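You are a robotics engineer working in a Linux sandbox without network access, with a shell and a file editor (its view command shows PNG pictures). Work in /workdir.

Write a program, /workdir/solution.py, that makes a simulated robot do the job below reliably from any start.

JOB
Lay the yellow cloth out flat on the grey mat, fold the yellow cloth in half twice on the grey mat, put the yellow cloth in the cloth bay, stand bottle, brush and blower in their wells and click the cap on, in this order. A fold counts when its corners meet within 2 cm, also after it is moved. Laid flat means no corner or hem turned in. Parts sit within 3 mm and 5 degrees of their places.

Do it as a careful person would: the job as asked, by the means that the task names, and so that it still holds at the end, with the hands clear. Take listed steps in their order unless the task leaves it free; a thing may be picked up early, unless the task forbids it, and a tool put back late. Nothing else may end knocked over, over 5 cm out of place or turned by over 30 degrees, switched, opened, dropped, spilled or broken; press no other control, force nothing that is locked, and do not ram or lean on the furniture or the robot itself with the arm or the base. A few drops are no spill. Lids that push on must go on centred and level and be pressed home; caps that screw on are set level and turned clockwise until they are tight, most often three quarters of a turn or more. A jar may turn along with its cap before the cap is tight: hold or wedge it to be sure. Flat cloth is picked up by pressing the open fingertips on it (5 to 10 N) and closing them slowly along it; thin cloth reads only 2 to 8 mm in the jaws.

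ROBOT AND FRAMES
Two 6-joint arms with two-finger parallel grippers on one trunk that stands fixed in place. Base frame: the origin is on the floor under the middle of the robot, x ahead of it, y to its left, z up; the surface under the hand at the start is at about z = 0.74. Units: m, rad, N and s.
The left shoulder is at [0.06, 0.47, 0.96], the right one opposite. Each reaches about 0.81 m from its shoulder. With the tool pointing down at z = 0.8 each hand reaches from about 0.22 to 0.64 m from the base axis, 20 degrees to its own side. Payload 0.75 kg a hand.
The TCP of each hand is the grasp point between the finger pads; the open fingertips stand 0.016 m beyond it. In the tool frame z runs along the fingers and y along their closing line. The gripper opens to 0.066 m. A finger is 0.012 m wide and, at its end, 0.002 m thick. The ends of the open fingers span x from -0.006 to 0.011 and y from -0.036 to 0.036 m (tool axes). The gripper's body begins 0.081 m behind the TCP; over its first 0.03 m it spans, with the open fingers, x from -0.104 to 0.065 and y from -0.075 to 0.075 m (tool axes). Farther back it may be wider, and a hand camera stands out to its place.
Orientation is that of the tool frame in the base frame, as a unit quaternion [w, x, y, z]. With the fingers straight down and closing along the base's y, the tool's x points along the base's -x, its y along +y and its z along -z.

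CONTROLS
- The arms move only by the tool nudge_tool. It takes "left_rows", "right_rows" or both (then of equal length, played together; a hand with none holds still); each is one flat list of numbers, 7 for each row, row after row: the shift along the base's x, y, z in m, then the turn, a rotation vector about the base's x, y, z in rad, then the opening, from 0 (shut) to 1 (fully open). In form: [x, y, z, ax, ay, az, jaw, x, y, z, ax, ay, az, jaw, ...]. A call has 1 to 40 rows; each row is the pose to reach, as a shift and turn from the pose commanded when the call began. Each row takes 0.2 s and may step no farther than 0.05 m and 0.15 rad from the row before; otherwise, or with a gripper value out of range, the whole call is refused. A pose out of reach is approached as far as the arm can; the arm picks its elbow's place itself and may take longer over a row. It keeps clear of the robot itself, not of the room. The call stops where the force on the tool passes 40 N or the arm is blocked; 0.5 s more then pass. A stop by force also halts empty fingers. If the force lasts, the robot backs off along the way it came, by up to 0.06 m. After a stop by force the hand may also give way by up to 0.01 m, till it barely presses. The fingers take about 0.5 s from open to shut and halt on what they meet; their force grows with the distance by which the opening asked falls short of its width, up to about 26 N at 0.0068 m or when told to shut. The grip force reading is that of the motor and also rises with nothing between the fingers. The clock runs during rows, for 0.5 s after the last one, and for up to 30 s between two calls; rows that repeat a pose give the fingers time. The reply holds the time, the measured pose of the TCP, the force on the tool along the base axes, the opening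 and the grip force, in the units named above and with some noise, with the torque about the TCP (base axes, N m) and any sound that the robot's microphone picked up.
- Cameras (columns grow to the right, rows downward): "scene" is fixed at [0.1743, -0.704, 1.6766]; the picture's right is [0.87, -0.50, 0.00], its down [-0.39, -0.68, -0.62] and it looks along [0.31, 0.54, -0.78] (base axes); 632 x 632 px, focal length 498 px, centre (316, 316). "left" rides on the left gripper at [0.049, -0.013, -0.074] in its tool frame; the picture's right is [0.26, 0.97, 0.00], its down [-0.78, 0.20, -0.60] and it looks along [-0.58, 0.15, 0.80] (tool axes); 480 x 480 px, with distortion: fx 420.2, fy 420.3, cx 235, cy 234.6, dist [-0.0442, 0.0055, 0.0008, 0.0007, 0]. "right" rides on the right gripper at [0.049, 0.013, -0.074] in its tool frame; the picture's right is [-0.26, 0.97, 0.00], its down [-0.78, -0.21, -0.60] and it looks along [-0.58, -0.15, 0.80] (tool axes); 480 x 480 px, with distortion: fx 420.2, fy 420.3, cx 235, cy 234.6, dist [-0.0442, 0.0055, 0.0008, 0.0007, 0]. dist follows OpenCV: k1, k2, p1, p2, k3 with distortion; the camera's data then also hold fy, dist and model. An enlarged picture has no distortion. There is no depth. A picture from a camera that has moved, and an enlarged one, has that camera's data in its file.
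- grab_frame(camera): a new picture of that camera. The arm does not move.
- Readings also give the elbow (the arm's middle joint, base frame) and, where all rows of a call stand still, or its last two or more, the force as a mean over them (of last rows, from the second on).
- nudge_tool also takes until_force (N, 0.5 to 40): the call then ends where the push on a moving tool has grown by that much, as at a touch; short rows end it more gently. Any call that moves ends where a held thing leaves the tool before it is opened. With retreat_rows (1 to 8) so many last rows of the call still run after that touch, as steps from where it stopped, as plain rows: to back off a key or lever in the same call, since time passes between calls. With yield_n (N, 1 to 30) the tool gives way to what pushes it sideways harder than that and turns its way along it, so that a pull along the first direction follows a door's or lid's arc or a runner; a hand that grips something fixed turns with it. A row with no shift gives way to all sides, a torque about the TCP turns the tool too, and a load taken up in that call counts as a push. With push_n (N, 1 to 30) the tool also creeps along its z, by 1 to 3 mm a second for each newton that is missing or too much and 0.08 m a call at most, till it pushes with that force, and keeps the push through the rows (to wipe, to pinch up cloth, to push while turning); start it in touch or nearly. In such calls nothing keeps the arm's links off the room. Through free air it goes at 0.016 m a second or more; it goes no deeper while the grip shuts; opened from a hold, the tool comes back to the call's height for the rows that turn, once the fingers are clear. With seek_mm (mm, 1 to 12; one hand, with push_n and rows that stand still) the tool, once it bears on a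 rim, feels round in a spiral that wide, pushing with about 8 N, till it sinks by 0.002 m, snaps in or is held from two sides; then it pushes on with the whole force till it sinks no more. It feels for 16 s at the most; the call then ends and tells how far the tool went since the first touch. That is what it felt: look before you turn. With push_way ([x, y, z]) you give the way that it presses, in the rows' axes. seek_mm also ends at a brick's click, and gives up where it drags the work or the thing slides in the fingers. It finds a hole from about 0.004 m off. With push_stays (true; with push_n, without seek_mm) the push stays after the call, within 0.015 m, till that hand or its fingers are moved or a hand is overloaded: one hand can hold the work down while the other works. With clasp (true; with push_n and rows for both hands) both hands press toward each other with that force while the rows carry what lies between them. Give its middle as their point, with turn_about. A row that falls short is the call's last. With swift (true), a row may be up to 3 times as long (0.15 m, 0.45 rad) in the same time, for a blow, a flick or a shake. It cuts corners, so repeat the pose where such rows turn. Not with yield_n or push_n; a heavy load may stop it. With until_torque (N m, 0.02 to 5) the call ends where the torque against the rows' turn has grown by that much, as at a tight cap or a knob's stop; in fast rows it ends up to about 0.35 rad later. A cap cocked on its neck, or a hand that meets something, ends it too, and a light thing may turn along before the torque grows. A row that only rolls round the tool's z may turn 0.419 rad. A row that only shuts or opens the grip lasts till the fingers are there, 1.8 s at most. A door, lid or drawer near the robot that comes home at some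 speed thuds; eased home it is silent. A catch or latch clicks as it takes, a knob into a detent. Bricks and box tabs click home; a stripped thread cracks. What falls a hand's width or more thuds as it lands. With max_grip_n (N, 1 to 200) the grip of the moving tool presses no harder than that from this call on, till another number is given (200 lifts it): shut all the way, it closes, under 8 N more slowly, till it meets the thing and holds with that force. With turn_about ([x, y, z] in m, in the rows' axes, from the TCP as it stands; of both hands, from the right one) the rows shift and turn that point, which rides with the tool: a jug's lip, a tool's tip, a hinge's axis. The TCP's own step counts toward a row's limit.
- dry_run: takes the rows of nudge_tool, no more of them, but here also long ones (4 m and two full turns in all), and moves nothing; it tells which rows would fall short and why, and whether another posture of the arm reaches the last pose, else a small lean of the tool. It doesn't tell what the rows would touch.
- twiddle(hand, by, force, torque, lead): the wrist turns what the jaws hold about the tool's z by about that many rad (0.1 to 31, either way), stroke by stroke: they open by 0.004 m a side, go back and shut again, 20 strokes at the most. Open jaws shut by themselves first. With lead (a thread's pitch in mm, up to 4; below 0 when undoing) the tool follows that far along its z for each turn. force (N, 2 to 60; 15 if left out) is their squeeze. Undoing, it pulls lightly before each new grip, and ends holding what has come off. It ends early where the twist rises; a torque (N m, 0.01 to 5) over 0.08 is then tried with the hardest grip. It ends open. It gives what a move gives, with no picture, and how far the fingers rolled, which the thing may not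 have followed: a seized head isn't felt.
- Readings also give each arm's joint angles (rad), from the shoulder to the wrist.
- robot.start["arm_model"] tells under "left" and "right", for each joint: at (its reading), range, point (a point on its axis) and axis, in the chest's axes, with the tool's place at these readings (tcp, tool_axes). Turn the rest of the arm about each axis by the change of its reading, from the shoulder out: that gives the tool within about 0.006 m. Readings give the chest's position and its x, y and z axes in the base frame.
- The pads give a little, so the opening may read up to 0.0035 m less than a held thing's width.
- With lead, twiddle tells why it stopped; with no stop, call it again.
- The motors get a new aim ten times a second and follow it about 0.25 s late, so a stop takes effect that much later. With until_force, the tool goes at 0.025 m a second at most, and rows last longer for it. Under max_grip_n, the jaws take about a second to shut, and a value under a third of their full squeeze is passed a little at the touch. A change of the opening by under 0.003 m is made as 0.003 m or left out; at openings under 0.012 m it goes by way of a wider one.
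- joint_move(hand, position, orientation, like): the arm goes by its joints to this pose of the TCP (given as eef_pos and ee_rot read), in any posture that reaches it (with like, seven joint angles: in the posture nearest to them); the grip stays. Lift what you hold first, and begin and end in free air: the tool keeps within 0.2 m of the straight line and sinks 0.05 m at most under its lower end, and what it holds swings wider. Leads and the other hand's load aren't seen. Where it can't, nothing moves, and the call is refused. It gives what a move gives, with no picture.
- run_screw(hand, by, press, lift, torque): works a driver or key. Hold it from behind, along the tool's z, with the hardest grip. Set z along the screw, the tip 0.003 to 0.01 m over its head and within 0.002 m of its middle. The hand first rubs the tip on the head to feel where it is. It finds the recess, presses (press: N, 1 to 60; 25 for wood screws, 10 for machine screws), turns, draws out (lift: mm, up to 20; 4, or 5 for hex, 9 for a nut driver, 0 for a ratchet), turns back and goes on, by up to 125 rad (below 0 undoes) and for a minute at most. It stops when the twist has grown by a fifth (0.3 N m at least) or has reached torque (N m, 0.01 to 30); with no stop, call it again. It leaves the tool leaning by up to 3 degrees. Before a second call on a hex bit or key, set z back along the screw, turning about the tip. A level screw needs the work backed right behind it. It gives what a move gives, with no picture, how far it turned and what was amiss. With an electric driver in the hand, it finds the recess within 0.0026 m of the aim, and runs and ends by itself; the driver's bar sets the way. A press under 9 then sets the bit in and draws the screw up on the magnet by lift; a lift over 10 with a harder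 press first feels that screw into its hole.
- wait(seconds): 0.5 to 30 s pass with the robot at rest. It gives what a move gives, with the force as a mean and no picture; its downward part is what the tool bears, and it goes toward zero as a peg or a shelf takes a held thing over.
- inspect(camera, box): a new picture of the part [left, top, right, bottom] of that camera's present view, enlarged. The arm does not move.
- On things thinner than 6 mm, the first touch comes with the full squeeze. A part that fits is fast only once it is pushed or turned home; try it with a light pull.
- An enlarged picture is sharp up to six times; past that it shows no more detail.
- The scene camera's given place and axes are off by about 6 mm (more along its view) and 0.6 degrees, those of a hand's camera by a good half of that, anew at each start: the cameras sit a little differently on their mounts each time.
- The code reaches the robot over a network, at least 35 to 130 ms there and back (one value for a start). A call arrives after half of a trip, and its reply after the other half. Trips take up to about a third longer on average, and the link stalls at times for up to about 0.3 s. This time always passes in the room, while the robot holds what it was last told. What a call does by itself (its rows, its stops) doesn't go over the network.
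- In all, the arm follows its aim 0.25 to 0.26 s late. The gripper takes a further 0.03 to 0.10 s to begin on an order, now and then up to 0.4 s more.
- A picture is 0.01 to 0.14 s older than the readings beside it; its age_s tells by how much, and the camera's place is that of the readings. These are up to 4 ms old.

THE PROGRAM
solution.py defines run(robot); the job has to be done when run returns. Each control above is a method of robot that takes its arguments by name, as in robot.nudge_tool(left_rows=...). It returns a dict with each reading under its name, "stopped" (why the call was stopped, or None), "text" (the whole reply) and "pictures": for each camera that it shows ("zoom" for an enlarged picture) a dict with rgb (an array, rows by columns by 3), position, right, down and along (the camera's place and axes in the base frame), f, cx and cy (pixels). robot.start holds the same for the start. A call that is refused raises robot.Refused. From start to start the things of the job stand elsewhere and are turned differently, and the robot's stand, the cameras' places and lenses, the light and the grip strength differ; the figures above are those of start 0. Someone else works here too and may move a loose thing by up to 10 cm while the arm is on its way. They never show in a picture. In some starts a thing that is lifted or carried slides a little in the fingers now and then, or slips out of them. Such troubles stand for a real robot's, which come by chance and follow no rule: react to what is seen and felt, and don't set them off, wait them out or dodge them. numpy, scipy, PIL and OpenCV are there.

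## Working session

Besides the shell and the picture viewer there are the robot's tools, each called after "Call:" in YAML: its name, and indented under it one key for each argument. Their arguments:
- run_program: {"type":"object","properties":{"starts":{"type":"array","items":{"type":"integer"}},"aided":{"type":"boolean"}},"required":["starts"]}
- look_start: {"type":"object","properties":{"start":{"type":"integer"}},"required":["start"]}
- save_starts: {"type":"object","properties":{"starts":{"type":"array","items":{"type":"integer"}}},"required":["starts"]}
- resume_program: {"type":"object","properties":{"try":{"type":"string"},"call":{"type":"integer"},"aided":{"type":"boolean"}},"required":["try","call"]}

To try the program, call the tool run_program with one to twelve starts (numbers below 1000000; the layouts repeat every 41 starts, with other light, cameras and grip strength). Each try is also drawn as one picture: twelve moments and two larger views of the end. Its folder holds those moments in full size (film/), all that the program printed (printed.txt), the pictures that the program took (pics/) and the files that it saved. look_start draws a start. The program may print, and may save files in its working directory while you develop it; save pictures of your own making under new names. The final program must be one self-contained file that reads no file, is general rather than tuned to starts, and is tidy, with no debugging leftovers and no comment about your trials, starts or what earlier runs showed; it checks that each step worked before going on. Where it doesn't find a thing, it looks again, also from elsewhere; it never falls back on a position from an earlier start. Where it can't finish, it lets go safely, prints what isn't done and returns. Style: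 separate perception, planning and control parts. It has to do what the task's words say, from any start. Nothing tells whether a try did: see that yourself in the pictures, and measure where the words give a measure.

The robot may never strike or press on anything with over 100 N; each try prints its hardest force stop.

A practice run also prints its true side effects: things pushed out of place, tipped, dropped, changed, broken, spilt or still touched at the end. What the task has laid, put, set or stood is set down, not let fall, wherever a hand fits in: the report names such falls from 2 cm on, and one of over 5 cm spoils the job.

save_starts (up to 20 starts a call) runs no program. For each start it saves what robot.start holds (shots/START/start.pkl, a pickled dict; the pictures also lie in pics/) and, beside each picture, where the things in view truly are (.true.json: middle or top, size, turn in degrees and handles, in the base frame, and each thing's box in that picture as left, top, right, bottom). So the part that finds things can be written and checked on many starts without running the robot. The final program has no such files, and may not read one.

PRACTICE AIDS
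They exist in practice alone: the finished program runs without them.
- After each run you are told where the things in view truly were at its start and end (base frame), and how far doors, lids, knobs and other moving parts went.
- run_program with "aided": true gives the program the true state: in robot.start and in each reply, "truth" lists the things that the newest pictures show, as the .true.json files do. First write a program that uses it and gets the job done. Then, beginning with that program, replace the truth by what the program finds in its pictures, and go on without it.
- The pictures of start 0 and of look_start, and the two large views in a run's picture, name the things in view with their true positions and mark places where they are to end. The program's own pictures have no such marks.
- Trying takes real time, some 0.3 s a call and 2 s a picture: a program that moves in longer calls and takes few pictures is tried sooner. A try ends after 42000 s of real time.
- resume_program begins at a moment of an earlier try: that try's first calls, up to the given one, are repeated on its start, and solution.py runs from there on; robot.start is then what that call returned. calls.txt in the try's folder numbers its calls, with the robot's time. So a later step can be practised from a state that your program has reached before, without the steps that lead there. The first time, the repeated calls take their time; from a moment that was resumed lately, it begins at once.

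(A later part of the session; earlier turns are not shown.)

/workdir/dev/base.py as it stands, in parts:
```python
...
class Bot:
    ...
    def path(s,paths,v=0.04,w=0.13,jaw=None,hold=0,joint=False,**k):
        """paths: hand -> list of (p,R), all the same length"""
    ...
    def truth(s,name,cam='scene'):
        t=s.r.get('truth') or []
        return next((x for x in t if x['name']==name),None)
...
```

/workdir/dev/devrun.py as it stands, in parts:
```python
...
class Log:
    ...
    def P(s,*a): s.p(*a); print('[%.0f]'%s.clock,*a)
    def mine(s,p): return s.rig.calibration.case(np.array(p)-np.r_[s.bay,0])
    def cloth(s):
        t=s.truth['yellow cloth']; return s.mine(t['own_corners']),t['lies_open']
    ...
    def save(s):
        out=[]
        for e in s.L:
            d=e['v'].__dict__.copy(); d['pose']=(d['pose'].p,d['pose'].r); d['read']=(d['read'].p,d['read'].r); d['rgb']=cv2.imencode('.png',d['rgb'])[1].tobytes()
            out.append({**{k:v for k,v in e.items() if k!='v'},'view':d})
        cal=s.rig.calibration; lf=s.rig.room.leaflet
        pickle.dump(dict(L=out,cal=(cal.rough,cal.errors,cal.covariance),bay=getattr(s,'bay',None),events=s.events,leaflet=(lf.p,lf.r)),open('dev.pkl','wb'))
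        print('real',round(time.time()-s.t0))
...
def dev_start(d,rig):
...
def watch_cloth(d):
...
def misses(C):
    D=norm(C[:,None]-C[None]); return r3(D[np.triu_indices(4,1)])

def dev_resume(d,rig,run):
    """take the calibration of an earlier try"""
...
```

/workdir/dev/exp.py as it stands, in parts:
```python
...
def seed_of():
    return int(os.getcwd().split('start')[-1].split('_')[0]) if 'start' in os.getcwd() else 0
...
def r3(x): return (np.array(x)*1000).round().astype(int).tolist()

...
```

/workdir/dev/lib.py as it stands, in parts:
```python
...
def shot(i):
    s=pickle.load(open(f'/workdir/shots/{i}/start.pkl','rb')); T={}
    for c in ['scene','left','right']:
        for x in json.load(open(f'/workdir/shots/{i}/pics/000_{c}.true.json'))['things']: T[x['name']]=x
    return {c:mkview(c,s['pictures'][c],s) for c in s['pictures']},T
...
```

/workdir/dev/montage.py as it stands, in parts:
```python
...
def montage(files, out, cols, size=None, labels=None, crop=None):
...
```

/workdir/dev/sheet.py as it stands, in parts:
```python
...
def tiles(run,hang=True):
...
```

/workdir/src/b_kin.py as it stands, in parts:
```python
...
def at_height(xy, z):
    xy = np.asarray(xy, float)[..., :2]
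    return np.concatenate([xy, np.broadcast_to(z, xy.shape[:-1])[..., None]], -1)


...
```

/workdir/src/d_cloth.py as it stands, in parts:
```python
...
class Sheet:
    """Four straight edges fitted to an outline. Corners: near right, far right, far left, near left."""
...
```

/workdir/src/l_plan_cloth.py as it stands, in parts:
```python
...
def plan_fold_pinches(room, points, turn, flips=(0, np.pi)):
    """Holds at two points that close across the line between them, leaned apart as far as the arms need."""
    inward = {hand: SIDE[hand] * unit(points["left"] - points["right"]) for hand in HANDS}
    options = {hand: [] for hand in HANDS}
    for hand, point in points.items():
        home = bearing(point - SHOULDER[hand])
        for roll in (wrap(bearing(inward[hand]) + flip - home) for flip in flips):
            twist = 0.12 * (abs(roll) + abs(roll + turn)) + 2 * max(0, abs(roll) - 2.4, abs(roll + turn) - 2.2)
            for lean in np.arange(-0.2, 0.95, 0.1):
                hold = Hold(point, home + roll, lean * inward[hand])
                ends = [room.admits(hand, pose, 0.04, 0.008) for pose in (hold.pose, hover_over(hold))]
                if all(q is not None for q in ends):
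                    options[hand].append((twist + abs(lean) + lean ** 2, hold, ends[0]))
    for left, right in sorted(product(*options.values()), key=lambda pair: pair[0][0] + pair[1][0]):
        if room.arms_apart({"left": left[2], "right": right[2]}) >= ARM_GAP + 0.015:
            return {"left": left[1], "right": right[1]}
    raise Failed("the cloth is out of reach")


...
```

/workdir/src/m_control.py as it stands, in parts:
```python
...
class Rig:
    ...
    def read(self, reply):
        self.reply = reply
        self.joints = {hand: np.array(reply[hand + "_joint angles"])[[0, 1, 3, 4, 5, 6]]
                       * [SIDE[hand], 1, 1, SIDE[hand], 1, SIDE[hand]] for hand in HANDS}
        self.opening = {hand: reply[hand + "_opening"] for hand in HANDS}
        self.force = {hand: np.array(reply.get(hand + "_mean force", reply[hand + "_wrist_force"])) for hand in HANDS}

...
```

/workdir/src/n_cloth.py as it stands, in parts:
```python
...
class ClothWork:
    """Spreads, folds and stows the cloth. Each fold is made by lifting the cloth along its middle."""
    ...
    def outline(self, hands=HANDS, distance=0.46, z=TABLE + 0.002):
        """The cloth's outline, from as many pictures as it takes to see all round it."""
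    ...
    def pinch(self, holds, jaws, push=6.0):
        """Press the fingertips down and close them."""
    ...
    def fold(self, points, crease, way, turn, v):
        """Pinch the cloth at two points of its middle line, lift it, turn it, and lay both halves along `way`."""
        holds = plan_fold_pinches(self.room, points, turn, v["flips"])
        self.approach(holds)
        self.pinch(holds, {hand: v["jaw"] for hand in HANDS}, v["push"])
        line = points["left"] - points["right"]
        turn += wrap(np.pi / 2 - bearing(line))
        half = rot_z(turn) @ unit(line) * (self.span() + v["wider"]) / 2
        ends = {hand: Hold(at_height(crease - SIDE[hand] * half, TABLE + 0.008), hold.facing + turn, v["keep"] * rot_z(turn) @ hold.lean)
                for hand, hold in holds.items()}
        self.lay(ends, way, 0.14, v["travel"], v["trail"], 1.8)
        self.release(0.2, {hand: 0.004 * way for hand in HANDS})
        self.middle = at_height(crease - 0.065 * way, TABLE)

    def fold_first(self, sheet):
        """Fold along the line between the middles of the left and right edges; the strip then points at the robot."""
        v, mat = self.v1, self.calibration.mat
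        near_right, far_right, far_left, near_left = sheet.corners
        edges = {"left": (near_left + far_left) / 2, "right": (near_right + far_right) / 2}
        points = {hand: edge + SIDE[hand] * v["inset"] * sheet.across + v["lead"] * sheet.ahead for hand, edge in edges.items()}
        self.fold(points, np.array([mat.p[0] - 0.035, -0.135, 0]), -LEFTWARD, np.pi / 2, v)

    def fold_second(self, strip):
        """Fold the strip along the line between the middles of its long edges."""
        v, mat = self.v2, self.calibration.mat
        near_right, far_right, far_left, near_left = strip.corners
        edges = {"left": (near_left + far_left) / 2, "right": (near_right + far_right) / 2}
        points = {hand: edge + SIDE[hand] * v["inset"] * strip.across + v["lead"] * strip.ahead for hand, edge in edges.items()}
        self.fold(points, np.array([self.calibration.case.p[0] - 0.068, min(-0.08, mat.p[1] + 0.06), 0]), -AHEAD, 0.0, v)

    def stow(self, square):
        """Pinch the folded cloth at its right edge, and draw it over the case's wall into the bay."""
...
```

View /tmp/s19.png

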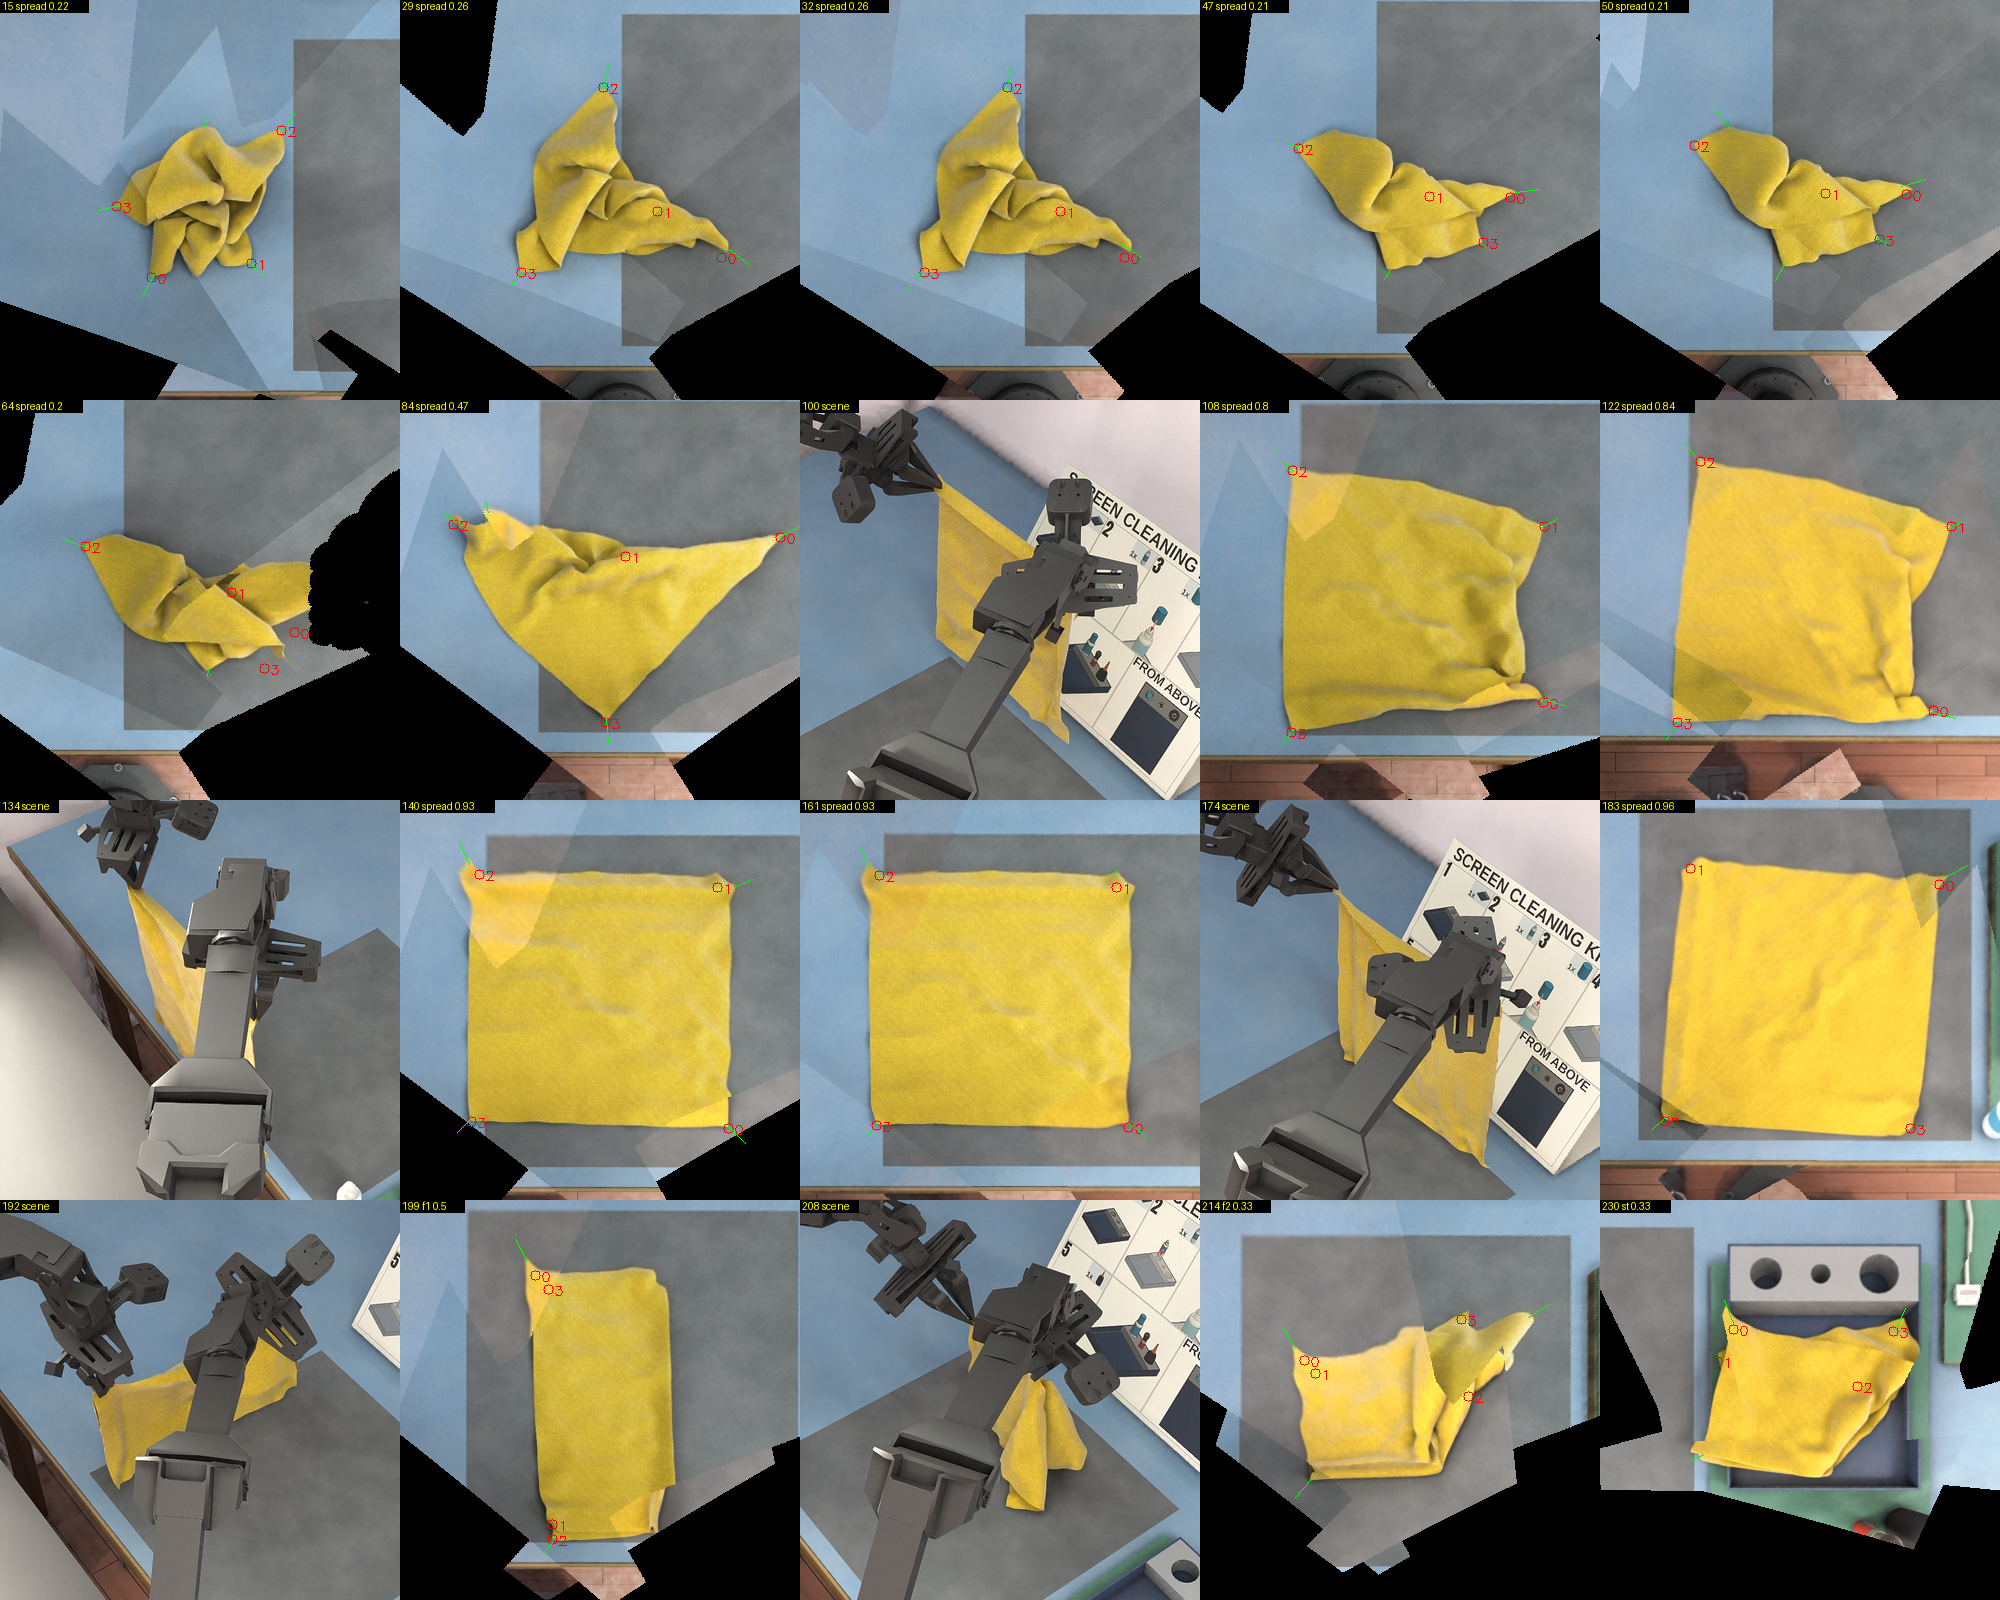

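```bash
cd /workdir; awk '$1>=213 && $1<=222' runs/020_start11/trace.txt | cut -c1-260; echo; awk '$1>=200 && $1<=207' runs/020_start19/trace.txt | cut -c1-260; for s in 19 32 36; do grep -B2 "force" runs/020_start$s/trace.txt | cut -c1-300; done
```

```text
213 396.7 {'left_rows': 10} ('l', [446, 6, 804], [2, -4, 4], 0.066) ('r', [208, -185, 1015], [2, 2, -4], 0.066) 
214 400.3 {'right_rows': 15} ('l', [445, 6, 803], [1, -2, 4], 0.066) ('r', [462, -177, 796], [1, 1, 5], 0.066) 
215 401.9 {'left_rows': 5, 'right_rows': 5} ('l', [446, -11, 772], [-14, 14, 3], 0.033) ('r', [459, -147, 769], [-8, -6, 5], 0.0328) 
216 402.8 {'left_rows': 2, 'right_rows': 2} ('l', [447, -14, 769], [-14, 15, 3], 0.033) ('r', [460, -146, 767], [-8, -5, 5], 0.0328) 
217 403.8 {'left_rows': 2} ('l', [448, -13, 768], [14, -15, -6], 0.033) ('r', [460, -146, 767], [-8, -5, 5], 0.0328) 
218 404.8 {'left_rows': 2, 'right_rows': 2} ('l', [449, -12, 764], [-10, 10, 4], 0.033) ('r', [460, -145, 760], [-4, -3, 9], 0.0328) 
219 405.9 {'left_rows': 3, 'right_rows': 3, 'push_n': 8, 'push_way': [0, 0, -1]} ('l', [450, -14, 762], [-10, 12, 9], 0.0332) ('r', [460, -145, 760], [-6, -5, 12], 0.0328) 
220 413.1 {'left_rows': 6, 'right_rows': 6} ('l', [451, -17, 762], [2, -2, 9], 0.0018) ('r', [461, -143, 760], [-6, -3, 11], 0.0084) 
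221 416.1 {'left_rows': 12, 'right_rows': 12} ('l', [569, -3, 924], [-19, 12, 0], 0.0018) ('r', [574, -144, 926], [-18, -6, -2], 0.002) 
222 417.5 {'seconds': 0.8} ('l', [569, -4, 924], [-17, 12, 0], 0.0018) ('r', [574, -144, 926], [-17, -7, -2], 0.002) 

200 396.0 {'left_rows': 24, 'right_rows': 24} ('l', [445, 2, 801], [0, -1, 4], 0.0659) ('r', [453, -160, 809], [4, 2, 3], 0.0659) 
201 397.5 {'left_rows': 4, 'right_rows': 4} ('l', [444, -11, 768], [-12, 15, 5], 0.0329) ('r', [454, -155, 772], [-10, -9, 3], 0.0329) 
202 398.6 {'left_rows': 2, 'right_rows': 2} ('l', [444, -14, 766], [-3, 3, 4], 0.0329) ('r', [454, -155, 768], [-6, -3, 2], 0.0329) 
203 399.6 {'left_rows': 2, 'right_rows': 2} ('l', [446, -13, 757], [-2, 3, 5], 0.0329) ('r', [456, -156, 760], [-12, -8, 4], 0.0329) 
204 400.9 {'left_rows': 3, 'right_rows': 3, 'push_n': 8, 'push_way': [0, 0, -1]} ('l', [447, -14, 757], [-8, 8, 10], 0.0329) ('r', [459, -153, 760], [-11, -7, 12], 0.0329) 
205 403.9 {'left_rows': 6, 'right_rows': 6} ('l', [449, -16, 757], [-1, 2, 9], 0.0022) ('r', [461, -152, 760], [-9, -5, 10], 0.0019) 
206 407.1 {'left_rows': 12, 'right_rows': 12} ('l', [563, -8, 918], [-18, 13, -2], 0.0022) ('r', [571, -152, 930], [18, 12, 2], 0.0019) 
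207 408.5 {'seconds': 0.8} ('l', [565, -8, 918], [-17, 13, -2], 0.0022) ('r', [572, -152, 930], [13, 8, 1], 0.0019) 
56 95.1 {'right_rows': 2} ('l', [364, 423, 1069], [8, -1, 3], 0.0655) ('r', [447, -55, 763], [4, 3, 4], 0.0459) 
57 96.3 {'right_rows': 3, 'push_n': 6.0, 'push_way': [0, 0, -1]} ('l', [364, 422, 1069], [7, -2, 4], 0.0655) ('r', [446, -56, 759], [1, 0, 13], 0.0466) 
58 97.7 {'right_rows': 6} ('l', [364, 423, 1069], [3, -1, 2], 0.0655) ('r', [442, -56, 759], [1, 1, 2], 0.0207) stopped in row 3 (right hand): the force on the tool passed its limit at 40 N (the readings are from after the stop); the commanded pose is now the measured one
80 141.3 {'left_rows': 2, 'right_rows': 2} ('l', [359, 158, 758], [1, -2, 5], 0.0457) ('r', [419, -200, 759], [4, 2, 4], 0.0461) 
81 142.6 {'left_rows': 3, 'right_rows': 3, 'push_n': 6.0, 'push_way': [0, 0, -1]} ('l', [360, 158, 757], [-4, 2, 17], 0.0461) ('r', [419, -200, 756], [-2, -1, 16], 0.0466) 
82 143.7 {'left_rows': 6, 'right_rows': 6} ('l', [362, 163, 757], [-3, 3, 1], 0.0235) ('r', [417, -200, 756], [6, 5, 5], 0.0306) stopped in row 2 (right hand): the force on the tool passed its limit at 40 N (the readings are from after the stop); the commanded pose is now the measured one
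119 221.2 {'left_rows': 2, 'right_rows': 2} ('l', [385, 13, 758], [-2, 3, 4], 0.046) ('r', [506, -185, 758], [3, 2, 4], 0.0466) 
120 222.4 {'left_rows': 3, 'right_rows': 3, 'push_n': 6.0, 'push_way': [0, 0, -1]} ('l', [386, 11, 758], [-3, 6, 10], 0.0462) ('r', [507, -185, 756], [-1, -1, 14], 0.0475) 
121 223.8 {'left_rows': 6, 'right_rows': 6} ('l', [386, 10, 758], [2, -3, 3], 0.0212) ('r', [506, -185, 756], [6, 4, 2], 0.0328) stopped in row 2 (right hand): the force on the tool passed its limit at 40 N (the readings are from after the stop); the commanded pose is now the measured one
```

```bash
cd /workdir; cat > dev/summ.py <<'E'
import sys,re,glob
for f in sorted(glob.glob(f'/workdir/runs/{sys.argv[1]}_start*/log.txt'),key=lambda f:int(f.split('start')[1].split('/')[0])):
    out=[]; 
    for l in open(f):
        m=re.match(r'\[(\d+) (\d+)\] (\w+)(.*)',l)
        if not m: continue
        n,t,k,rest=m.groups()
        if k=='outline': out.append('(%s)'%re.search(r'\]\], ([\d.]+)\)',rest).group(1))
        elif k=='pinched': out.append('p'+''.join('%s%s:%s'%x for x in re.findall(r"'(\w)': \((\d), (\d+)",rest)))
        elif k=='variant':
            v=eval(rest); out.append('L[%s]'%''.join([c for c,ok in (('h',v.get('hem')),('f',v.get('flip')),('s',v['slack']>.01),('t',v['trail']),('q',v['speed']>.2),('o',v['outward']),('S',v.get('square')),('+',v.get('way',0)>0),('-',v.get('way',0)<0)) if ok]))
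        elif k=='drawn': out.append('D')
        elif k=='stretched': out.append('str'+rest.split()[0])
        elif 'raised' in rest and k in('spread_once','draw_out'): out.append('X:'+rest.split("'")[1][:14])
        elif k=='spread': break
    print(f.split('start')[1].split('/')[0],' '.join(out))
E
python dev/summ.py 020
```

```text
2 (0.24) pl0:31 (0.32) pr0:28 (0.34) pr0:27l3:12 str231 L[ht-] (0.57) pr2:12 (0.37) pr2:11l3:18 str290 L[to+] (0.71) pl3:39r2:19 L[fqS-] (0.74) D (0.8) pl0:1r1:3 L[tqS+] (0.91) pl0:14r1:16 L[q+] (0.76) pl0:6r1:22 X:the cloth slip (0.73) pl0:5r1:15 L[fqS-] (0.62)
3 (0.24) pl0:32 (0.29) pr0:32 (0.28) pr0:32l3:25 str262 L[htqo-] (0.67) pl3:5r0:20 L[s-] (0.8) pl3:3r0:21 L[st-] (0.84) pl2:6r1:24 L[tS+] (0.78) X:a pinch came u (0.79) pr0:26 (0.63) X:a pinch came u (0.64) pl2:14r1:23 L[tqo+] (0.81) pl2:4r1:27 L[tS+] (0.71)
7 (0.28) pl0:36 (0.42) pr0:29 (0.44) pr0:30l2:22 str364 L[stqo] (0.47) pl2:13r3:6 str253 L[q-] (0.73) D (0.8) pl1:16r0:23 L[fqoS-] (0.88) D (0.89) X:the corner is  (0.89) pl2:15r1:4 L[qS-] (0.94) D (0.97)
10 (0.22) pl0:34 (0.42) L[fstq] (0.42) pl3:4r0:23 str279 L[qo-] (0.57) pr0:26 (0.43) X:the arms have  (0.43) pr2:6 (0.26) pr2:7l3:15 str267 L[st-] (0.65) pl0:4r3:32 L[so-] (0.69) pl0:26r3:8 L[stoS-] (0.83) D (0.91) pl1:21r2:16 L[sto+] (0.94)
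11 (0.22) pl0:39 (0.34) pr0:41 (0.36) pr0:42l3:21 str253 L[hstqo-] (0.43) pl3:27r0:17 str303 L[t-] (0.74) X:a pinch came u (0.78) pl2:4r1:11 X:the cloth slip (0.72) pl2:13r1:58 L[fstS-] (0.88) D (0.91) pl3:4r0:9 L[ftqoS-] (0.93) D (0.98)
13 (0.23) pl0:18 (0.33) L[tqo] (0.33) pl3:2r0:20 str281 L[t-] (0.86) pl2:9r1:24 L[tqo+] (0.95) pl2:8r1:10 L[ftqoS-] (0.95) D (0.98) pl2:4r1:4 L[S-] (0.96) D (0.97) pr0:17 (0.67) pr0:17l2:27 L[sqo-] (0.43)
16 (0.21) pl2:22 (0.29) L[fsq] (0.29) pl0:6r2:23 str371 L[qo] (0.53) pl3:6r2:14 str282 L[stq+] (0.76) X:the corner is  (0.76) pr0:25 (0.57) pr0:24l3:13 str284 L[htq-] (0.89) pl2:9r1:7 L[t+] (0.76) pl3:22r0:14 L[stq-] (0.91) pl2:11r3:4 L[tS-] (0.95)
19 (0.22) pl0:19 (0.26) L[hqo] (0.26) pl3:20 (0.21) L[qo] (0.21) pr0:30 (0.2) pr0:31l2:23 str357 L[sq] (0.47) pl3:23r0:25 str279 L[to-] (0.8) D (0.84) pl2:10r1:2 L[qS+] (0.93) X:a pinch came u (0.93) pl2:7r3:5 L[tqoS-] (0.96)
24 (0.22) pl2:14 (0.45) L[hfst] (0.45) pl0:34r2:16 str356 L[s] (0.42) pl0:28r3:9 str266 L[sqo+] (0.74) pl1:2r2:9 L[stoS-] (0.95) D (0.98) pl0:12r3:11 L[t+] (0.77) X:a pinch came u (0.75) pl1:11r2:11 L[hsqS-] (0.8)
32 (0.22) pl2:23 (0.29) L[hf] (0.29) pl0:17r2:22 str363 L[tq] (0.51) pl3:49r2:27 str358 L[fstq] (0.48) pl0:24r2:24 str372 L[fsto] (0.47) X:a pinch came u (0.48) pl0:23 (0.38) L[hstqo] (0.38) pl1:25r2:20 str273 L[q-] (0.28) pr2:22 (0.25) pr2:22l1:58 str314 L[hq+] (0.47)
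36 (0.22) pl0:30 (0.3) L[hftq] (0.3) pl3:22 (0.24) L[fqo] (0.24) pl2:8r3:7 str300 L[+] (0.32) X:a pinch came u (0.34) pl2:38r0:14 str368 L[stqo] (0.37) pl1:29r0:15 str259 L[sto-] (0.69) X:a pinch came u (0.74) pl1:7r0:16 L[-] (0.61)
37 (0.21) pr1:26 (0.28) pr1:23l0:24 str257 L[qo-] (0.69) pl3:9r0:7 L[hsoS-] (0.84) D (0.86) pl2:4r1:0 L[stqoS+] (0.94) pl3:4r0:14 L[tS-] (0.9) D (0.98) X:the corner is  (0.98) pl2:11r1:16 L[so+] (0.86)
```

```bash
cd /workdir; for r in 013 014 015 016 017 018; do echo == $r; wc -l < runs/${r}_start2/calls.txt; sed -n '1,2p;64,65p' runs/${r}_start2/calls.txt | cut -c1-150; tail -1 runs/${r}_start2/calls.txt | cut -c1-150; cat runs/${r}_start2/printed.txt | cut -c1-220 | tail -22; done
```

```text
== 013
66
1 4.1 s nudge_tool
2 4.1 s grab_frame
64 102.8 s nudge_tool
65 102.9 s grab_frame
66 103.0 s grab_frame
[81] push [array([ 5., -3.,  5.]), array([2., 2., 2.])] [np.float64(7.24), np.float64(8.4)]
[83] shut [(0.0012, 32.8, np.float64(7.8)), (0.002, 32.7, np.float64(10.7))]
[85] [[-1, -1, 2], [5, -8, 8]] {'left': 0.0012, 'right': 0.002} 289
[89] hang edges [274, 288, 303, 311] [[249, -286, 783], [298, -246, 1050], [292, 42, 1060], [261, 24, 759]] 0.14 {'left': 0.0012, 'right': 0.002}
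[94] laid edges [290, 290, 305, 314] [[313, -284, 741], [601, -245, 742], [596, 45, 747], [291, 29, 744]] 0.97 {'left': 0.0012, 'right': 0.002}
[103] [[314, -284, 741], [618, -252, 743], [599, 52, 752], [291, 29, 744]] 0.98 [460, -97, 740]
real 186
== 014
80
1 4.1 s nudge_tool
2 4.1 s grab_frame
64 102.8 s nudge_tool
65 102.9 s grab_frame
80 124.8 s grab_frame
[115] push [[4, -3, 6], [1, 2, 2]] [7.96, 7.77]
[122] shut [(0.002, 28.0), (0.0027, 24.7)]
[125] [[-7, -1, 3], [1, 1, 0]] {'left': 0.0016, 'right': 0.0027}
real 152
Traceback (most recent call last):
  File "solution.py", line 22, in run
    rig.glide({h:P[h][5:] for h in G},.1); rig.settle({h:P[h][-1] for h in G},.002,2); rep('down'); d.p([r3(rig.tip(h)-E[h][0]) for h in G])
    ~~~~~~~~~^^^^^^^^^^^^^^^^^^^^^^^^^^^^
  File "/workdir/src/m_control.py", line 120, in glide
    raise Failed("a pose is out of reach")
lib.Failed: a pose is out of reach
== 015
108
1 4.1 s nudge_tool
2 4.1 s grab_frame
64 102.8 s nudge_tool
65 102.9 s grab_frame
108 164.2 s grab_frame
[115] push [[3, -3, 5], [3, 0, 3]] [8.28, 7.49]
[117] shut [(0.0016, 33.6, [4, -5, 6]), (0.0023, 31.4, [4, 3, 2])]
[117] pinched [[326, -286, 741], [614, -240, 743], [604, 30, 751], [303, 28, 744]] 0.98
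[124] down [[336, -286, 741], [331, -276, 749], [295, 11, 746], [312, 22, 741]] 0.48
[124] [[-3, -5, 9], [1, 4, 8]]
[134] [[332, -255, 741], [399, -120, 751], [285, 53, 744], [319, 49, 741]] 0.49 miss [68, 134, 10] [-34, 4, 3]
[146] push [[2, 2, 3]] [5.98]
[152] shut [(0.0, 8.9, [2, 4, 4])]
[152] pinched2 [[334, -241, 741], [399, -107, 751], [289, 79, 741], [318, 64, 741]] 0.48
[155] mid2 [[334, -241, 741], [399, -107, 751], [285, 75, 741], [314, 63, 741]] 0.49
[159] down2 [[334, -241, 741], [399, -107, 751], [285, 75, 741], [314, 63, 741]] 0.49
[164] [[334, -241, 741], [399, -107, 751], [285, 75, 741], [314, 63, 741]] 0.49 miss [[0, 0, 0], [66, 133, 10], [-49, 316, 0], [-20, 304, 0]]
real 281
== 016
112
1 4.1 s nudge_tool
2 4.1 s grab_frame
64 102.8 s nudge_tool
65 102.9 s grab_frame
112 160.8 s grab_frame
[115] push [[1, -3, 6], [3, 3, 3]] [8.53, 7.35]
[118] shut [(0.002, 32.8, [1, -6, 5]), (0.0027, 20.9, [4, 7, 2])]
[118] pinched [[332, -286, 741], [613, -238, 744], [601, 29, 752], [305, 27, 744]] 0.96
[118] lean [array([-0., -0.,  0.]), array([-0.  , -0.16,  0.  ])]
[124] down [[318, -290, 743], [350, -260, 747], [315, -4, 745], [302, 24, 742]] 0.44
[124] [[0, -2, 2], [1, 2, 0]] 0.26840394349256014
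[126] open [[313, -279, 747], [355, -256, 755], [323, -4, 743], [301, 23, 742]]
[135] [[310, -282, 743], [355, -266, 753], [325, 0, 767], [301, 30, 744]] 0.45 miss [45, 15, 10] [24, -30, 23]
[146] push [[0, 1, 2]] [7.4]
[148] shut [(0.002, 33.3, [1, 3, 2])]
[148] pinched2 [[313, -266, 743], [356, -246, 753], [353, 37, 770], [311, 15, 743]] 0.41
[151] mid2 [[312, -269, 743], [355, -248, 753], [362, -75, 868], [324, -86, 838]] 0.26
[155] down2 [[312, -269, 743], [356, -248, 753], [385, -193, 784], [336, -204, 781]] 0.21
[161] [[314, -268, 743], [357, -246, 753], [376, -185, 788], [329, -194, 771]] 0.21 miss [[0, 0, 0], [43, 21, 10], [63, 82, 45], [16, 74, 28]]
real 467
== 017
113
1 4.1 s nudge_tool
2 4.1 s grab_frame
64 102.8 s nudge_tool
65 102.9 s grab_frame
113 164.0 s grab_frame
[113] push [[2, -1, 3], [0, 1, 2]] [8.8, 9.79]
[116] shut [(0.002, 33.4, [1, -2, 3]), (0.002, 29.7, [0, 1, 2])]
[116] pinched [[342, -290, 741], [604, -257, 743], [585, 54, 749], [304, 25, 744]] 0.89
[118] up [[472, -280, 776], [465, -260, 762], [452, 48, 762], [436, 34, 759]] 0.11
[122] hang [[631, -287, 781], [628, -265, 766], [642, 42, 770], [632, 26, 762]] 0.13
[127] down [[557, -283, 741], [586, -260, 743], [568, 50, 750], [564, 34, 741]] 0.5
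[134] [[557, -283, 741], [586, -259, 743], [568, 50, 750], [564, 35, 741]] 0.53 miss [29, 24, 2] [4, 15, 9]
[144] push [[3, 0, 3]] [8.06]
[148] shut [(0.0027, 33.2, [5, 0, 2])]
[148] pinched2 [[560, -260, 741], [589, -236, 743], [571, 34, 750], [567, 23, 741]] 0.45
[150] half [[565, -227, 741], [588, -198, 743], [574, -2, 749], [567, -12, 741]] 0.37
[152] up2 [[546, -114, 762], [570, -113, 787], [565, -94, 766], [546, -107, 763]] 0.1
[158] down2 [[561, -93, 741], [579, -127, 743], [573, -84, 746], [560, -90, 742]] 0.24
[164] [[561, -92, 741], [579, -127, 743], [573, -84, 746], [560, -90, 742]] 0.25 miss [[0, 0, 0], [18, -35, 2], [12, 8, 5], [-1, 2, 1]]
real 545
== 018
116
1 4.1 s nudge_tool
2 4.1 s grab_frame
64 102.8 s nudge_tool
65 102.9 s grab_frame
116 195.8 s grab_frame
[114] (0.5, 3, 10, 1) [6.29, 6.97] L [17, -9] R [25, -17] [0.002, 0.002] [5, 2]
[118]   after L [3, -5] R [22, -6] [277, 305, 300, 315]
[130] (0.75, 3, 10, 1) [4.35, 5.8] L [13, -20] R [29, -16] [0.0082, 0.0027] [5, 5]
[138]   after L [12, 1] R [29, 3] [252, 303, 289, 316]
[145] (0.5, 2, 8, 0) [4.52, 4.46] L [20, 0] R [-6, 1] [0.0023, 0.0] [2, 3]
[154]   after L [3, 0] R [-17, 1] [269, 303, 286, 313]
[167] (1.0, 3, 10, 0) [6.77, 6.33] L [25, -28] R [34, -25] [0.0051, 0.0062] [4, 7]
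[180]   after L [1, 5] R [11, 5] [264, 304, 291, 313]
[187] (0.35, 3, 6, 0) [4.51, 4.48] L [8, 0] R [1, 0] [0.0, 0.0] [4, 1]
[196]   after L [0, 0] R [-9, 0] [273, 304, 291, 312]
real 937
```

```bash
cd /workdir; tail -22 runs/019_start16/log.txt | cut -c1-250; python - <<'E'
import sys; sys.path.insert(0,'/workdir/dev')
from sheet import *
T=tiles('019_start16')[-7:]
montage([t[0] for t in T],'/tmp/a.png',4,400,[t[1] for t in T])
E
ls runs/017_start2 runs/017_start2/pics | head -40
```

```text
[120 226] released ([[486, 6, 741], [467, -302, 752], [483, -312, 753], [493, -4, 741]], 0.49)
[123 229] outline area 0.49 ([[486, 6, 741], [466, -302, 752], [483, -312, 753], [493, -4, 741]], 0.49) [(np.float64(1.0), 1, 124), (np.float64(1.0), 2, 13), (np.float64(0.97), 0, 137)]
[123 229]    sheet [146, 316, 155, 316] ragged 9 blunt [5, 3, 12, 5] true sides [309, 20, 308, 12]
[123 229] fold1 [309, 318, 12, 20, 299, 308]
[124 233] pinch {'r': ([429, -149, 740], np.float64(-0.04), np.float64(0.0), 0.8)} ([[486, 6, 741], [466, -302, 752], [483, -312, 753], [493, -4, 741]], 0.49)
[129 245] pinched {'r': (3, 137, [434, -145, 742], 0.0038)} ([[498, -12, 741], [485, -277, 750], [509, -272, 753], [504, -28, 741]], 0.43)
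[130 247] carried {'r': (3, 131, [403, -99, 891], 0.0035)} ([[455, -94, 746], [464, -102, 758], [498, -116, 778], [469, -94, 778]], 0.1)
[131 248] hang {'r': (3, 131, [404, -97, 893], 0.0035)} ([[456, -104, 748], [463, -112, 758], [497, -130, 780], [469, -103, 779]], 0.1)
[133 252] carried {'r': (3, 129, [414, -262, 749], 0.0034)} ([[468, -129, 741], [475, -138, 741], [515, -170, 741], [485, -155, 741]], 0.26)
[135 255] released ([[468, -128, 741], [475, -136, 741], [515, -168, 741], [486, -154, 741]], 0.27)
[138 259] outline area 0.27 ([[468, -128, 741], [475, -136, 741], [515, -168, 741], [486, -154, 741]], 0.27) [(np.float64(0.91), 3, 198), (np.float64(1.0), 2, 155), (np.float64(0.4), 2, 3), (np.float64(1.0), 0, 129)]
[138 259]    sheet [166, 186, 180, 131] ragged 21 blunt [4, 1, 27, 1] true sides [11, 51, 32, 32]
[138 259] fold2 [11, 62, 32, 51, 21, 32]
[139 263] pinch {'r': ([402, -276, 740], np.float64(1.39), np.float64(0.0), 0.55)} ([[468, -128, 741], [475, -136, 741], [515, -168, 741], [486, -154, 741]], 0.27)
[144 269] pinched {'r': (3, 143, [407, -274, 743], 0.0035)} ([[471, -131, 741], [477, -140, 741], [517, -180, 741], [489, -157, 741]], 0.24)
[145 272] carried {'r': (3, 123, [414, -219, 903], 0.0032)} ([[445, -149, 781], [441, -162, 773], [454, -211, 758], [458, -168, 801]], 0.11)
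[146 274] carried {'r': (3, 124, [419, -408, 942], 0.0034)} ([[436, -331, 820], [433, -343, 812], [453, -390, 795], [452, -349, 838]], 0.11)
[147 276] hang {'r': (3, 124, [418, -409, 941], 0.0034)} ([[437, -331, 819], [435, -344, 811], [455, -390, 796], [453, -350, 838]], 0.11)
[149 279] carried {'r': (3, 127, [420, -587, 767], 0.0034)} ([[415, -430, 756], [424, -434, 753], [482, -471, 755], [434, -460, 758]], 0.18)
[151 282] released ([[417, -428, 753], [426, -433, 753], [483, -470, 754], [435, -459, 758]], 0.18)
[157 291] outline area 0.17 ([[417, -428, 753], [426, -433, 753], [483, -470, 754], [435, -459, 758]], 0.18) [(np.float64(0.35), 3, 148), (np.float64(0.57), 2, 134), (np.float64(0.85), 2, 4)]
[157 291] stow [10, 78, 36, 67, 28, 49]
runs/017_start2:
calls.txt
film
film.png
log.pkl
log.txt
m.png
pics
printed.txt
solution.py

runs/017_start2/pics:
086_left.json
086_left.png
087_scene.json
087_scene.png
095_left.json
095_left.png
096_right.json
096_right.png
099_left.json
099_left.png
100_right.json
100_right.png
101_zoom.json
101_zoom.png
103_zoom.json
103_zoom.png
107_zoom.json
107_zoom.png
109_zoom.json
109_zoom.png
114_left.json
114_left.png
115_right.json
115_right.png
124_right.json
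124_right.png
127_right.json
127_right.png
```

View /tmp/a.png

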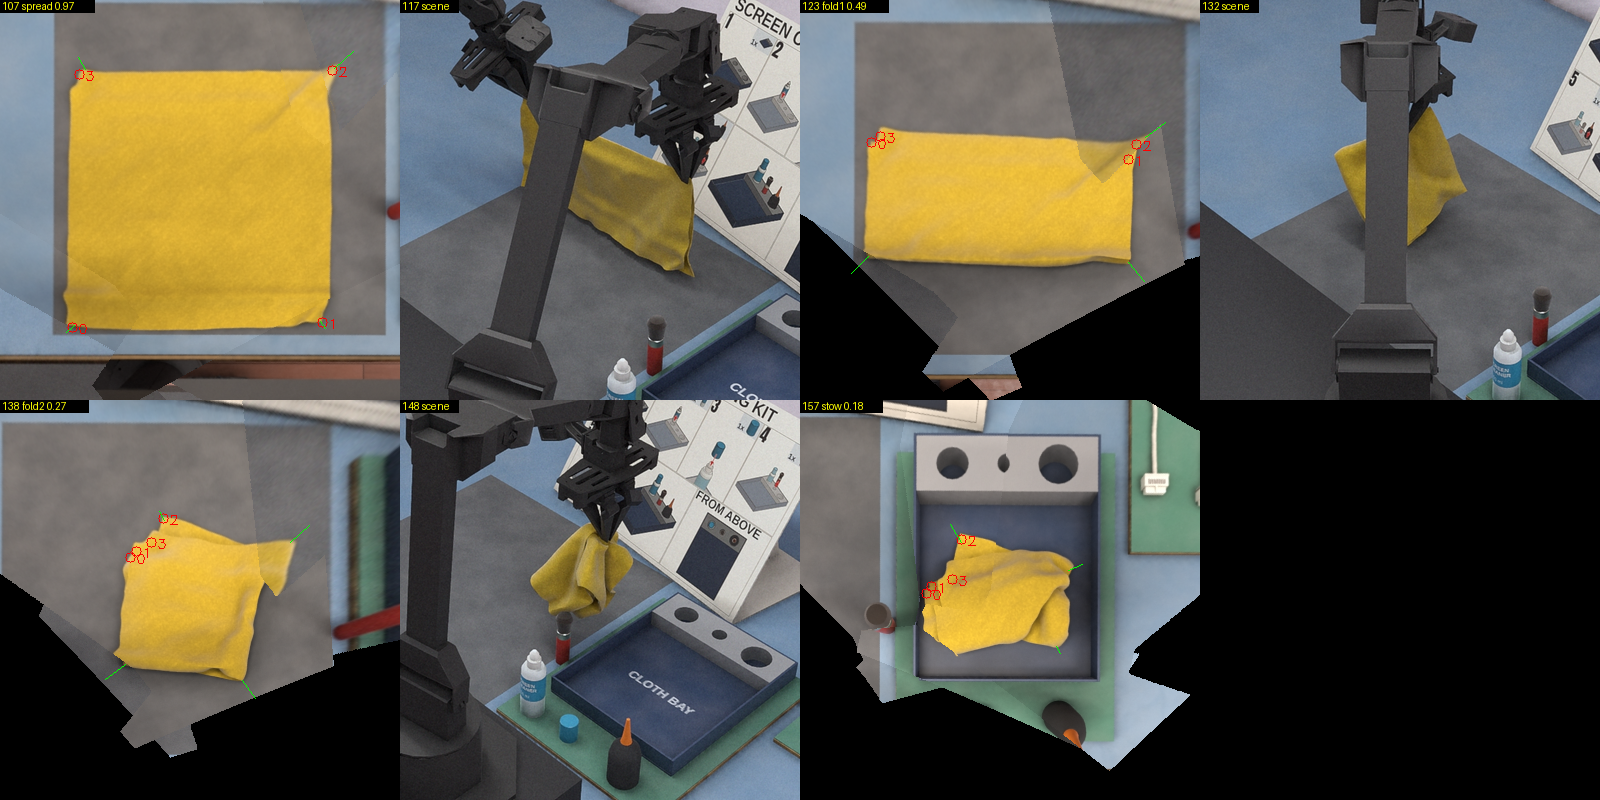

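View /workdir/runs/017_start2/m.png

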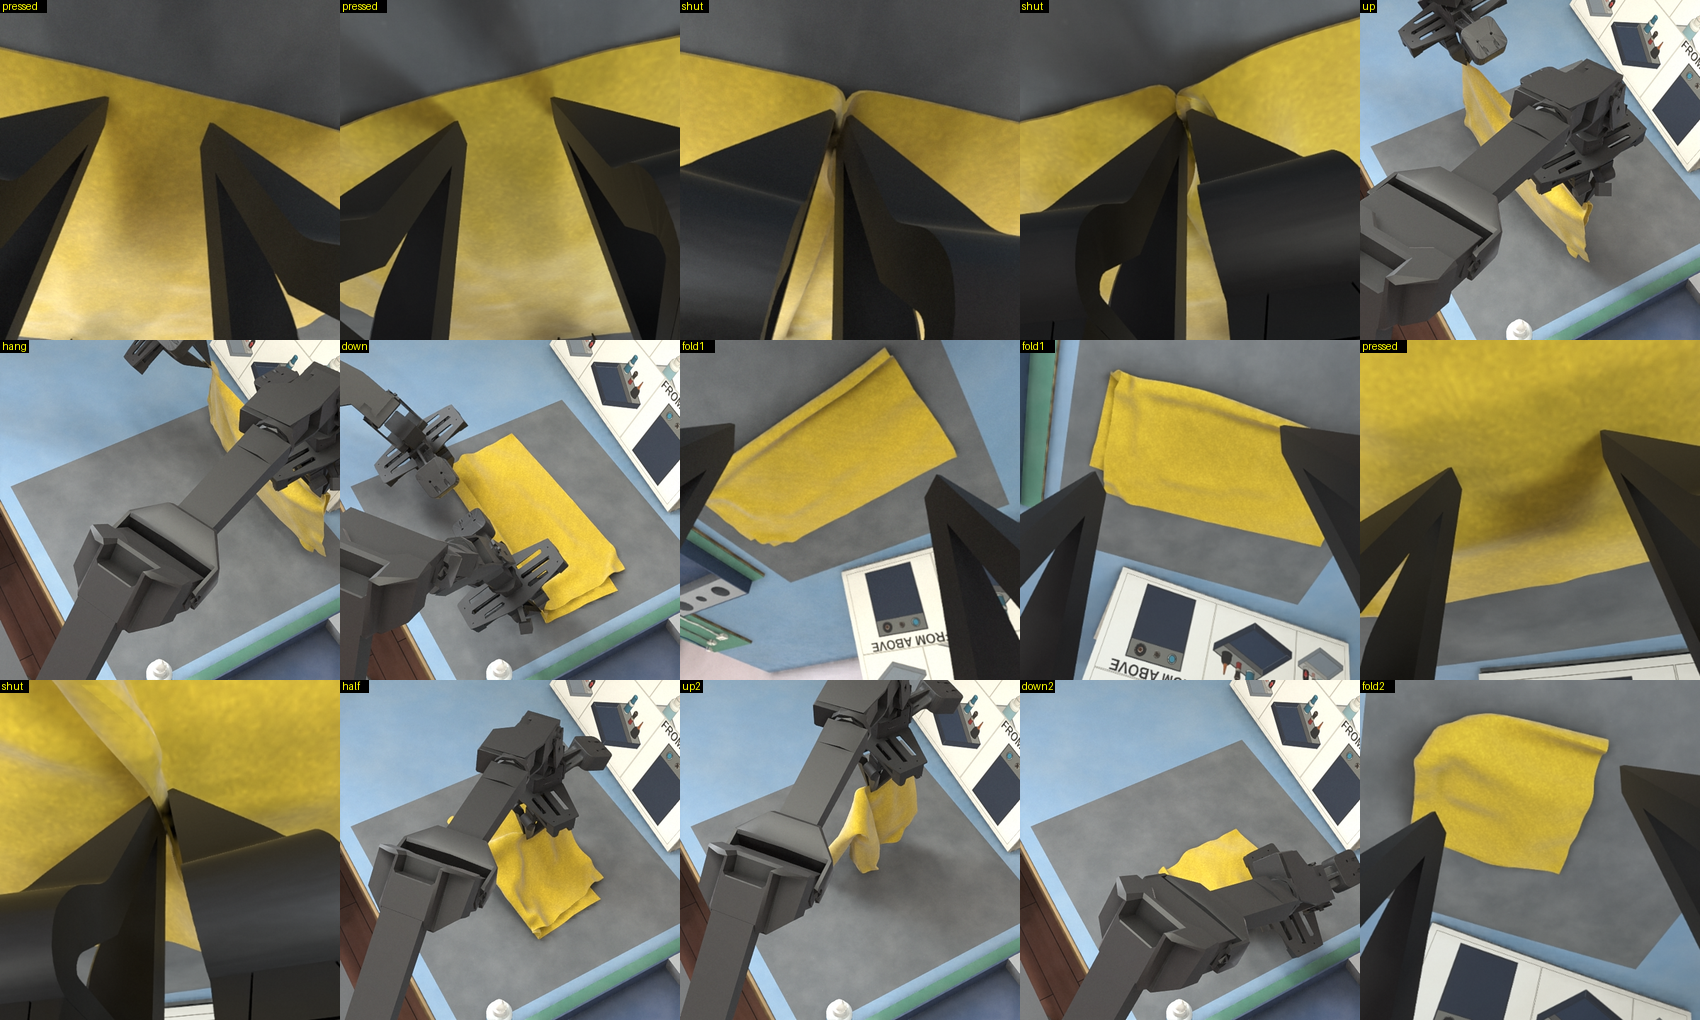

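```bash
cd /workdir; python - <<'E'
import sys; sys.path.insert(0,'/workdir/dev')
from lib import *
from collections import Counter
c=Counter()
for i in range(41):
    V,T=shot(i)
    if 'cloth bay' in T: c[tuple(np.round(T['cloth bay']['top'][:2],3))]+=1
print(c)
E
python - <<'E'
p='/workdir/src/n_cloth.py'; s=open(p).read()
s=s.replace('''        self.pinch(holds, {hand: v["jaw"] for hand in HANDS}, v["push"])''','''        self.pinch(holds, dict(zip(HANDS, v["jaw"])), v["push"])''')
s=s.replace('''edge + SIDE[hand] * v["inset"] * sheet.across''','''edge + SIDE[hand] * v["inset"][hand == "right"] * sheet.across''')
s=s.replace('''edge + SIDE[hand] * v["inset"] * strip.across''','''edge + SIDE[hand] * v["inset"][hand == "right"] * strip.across''')
open(p,'w').write(s)
p='/workdir/src/l_plan_cloth.py'; s=open(p).read()
s=s.replace("options[hand].append((twist + abs(lean) + lean ** 2, hold, ends[0]))","options[hand].append((twist + (2 if hand == \"left\" else 1) * (abs(lean) + lean ** 2), hold, ends[0]))")
open(p,'w').write(s)
E
mkdir -p queue; cat > dev/runner.py <<'E'
import sys; sys.path.insert(0,'/workdir/dev')
from devrun import *
def run(robot):
    seed=seed_of(); name=None
    for f in sorted(glob.glob(f'/workdir/queue/{seed}_*.py')):
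        try: os.rename(f,f+'.taken'); name=f; break
        except OSError: pass
    code=open(name+'.taken').read() if name else open('/workdir/queue/all.py').read()
    open('job.py','w').write(code); print(name,time.strftime('%X'))
    d=Log(robot); rig=Rig(robot); G=dict(globals(),d=d,rig=rig,robot=robot,seed=seed,rng=np.random.default_rng(seed))
    try: exec(compile(open('/workdir/dev/jobs.py').read(),'jobs.py','exec'),G); exec(compile(code,'job.py','exec'),G)
    except Exception as e:
        d.P('ERR',[(f.filename.split("/")[-1],f.lineno) for f in traceback.extract_tb(sys.exc_info()[2])[1:] if 'devrun' not in f.filename],repr(e))
    finally: d.save()
E
cat > dev/jobs.py <<'E'
def begin(src=None):
    global w
    dev_start(d,rig) if src is None else dev_resume(d,rig,src)
    robot.rig=rig; w=d.work=ClothWork(rig); watch_cloth(d)
    if src is not None: w.middle=at_height(d.mine(d.truth['yellow cloth']['middle']),TABLE)
    w.v1=dict(flips=(0,np.pi),jaw=(.5,.5),push=6,wider=0,keep=0,travel=.175,trail=.45,inset=(.011,.011),lead=0.004)
    w.v2=dict(flips=(np.pi,),jaw=(.8,.8),push=8,wider=0,keep=1,travel=.175,trail=.45,inset=(.028,.012),lead=0); w.v3=dict(jaw=.8,low=.06)
def rel():
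    C=d.cloth()[0]; return r3(C-C.mean(0)*[1,1,0]-[0,0,TABLE])
def f1(o=None):
    o=o or w.outline(); d.stage='f1'; w.fold_first(Sheet(o)); o=w.outline(distance=.38); d.P('f1',sorted(misses(d.cloth()[0]))[:2],d.n); return o
def f2(o=None):
    o=o or w.outline(distance=.38); d.stage='f2'; w.fold_second(Sheet(o)); o=w.outline(distance=.3); d.P('f2',max(misses(d.cloth()[0])),rel(),d.n); return o
def st(o=None):
    o=o or w.outline(distance=.3); d.stage='st'; w.stow(Sheet(o)); o=w.outline(['right'],.3,BAY_FLOOR+.004); d.P('st',max(misses(d.cloth()[0])),rel(),r3(rig.calibration.case.inv()(d.cloth()[0]).mean(0))); return o
E
cp dev/runner.py solution.py
echo "begin(2); o=f1(); o=f2(o); st(o)" > queue/2_a.py
echo "begin(2); w.v2.update(inset=(.018,.012),jaw=(1.,.8)); w.v3.update(low=0); o=f1(); o=f2(o); st(o)" > queue/2_b.py
```

```text
Counter({(np.float64(0.473), np.float64(-0.47)): 21, (np.float64(0.423), np.float64(-0.42)): 6, (np.float64(0.423), np.float64(-0.52)): 6, (np.float64(0.473), np.float64(-0.52)): 4, (np.float64(0.473), np.float64(-0.42)): 3, (np.float64(0.473), np.float64(-0.37)): 1})
```

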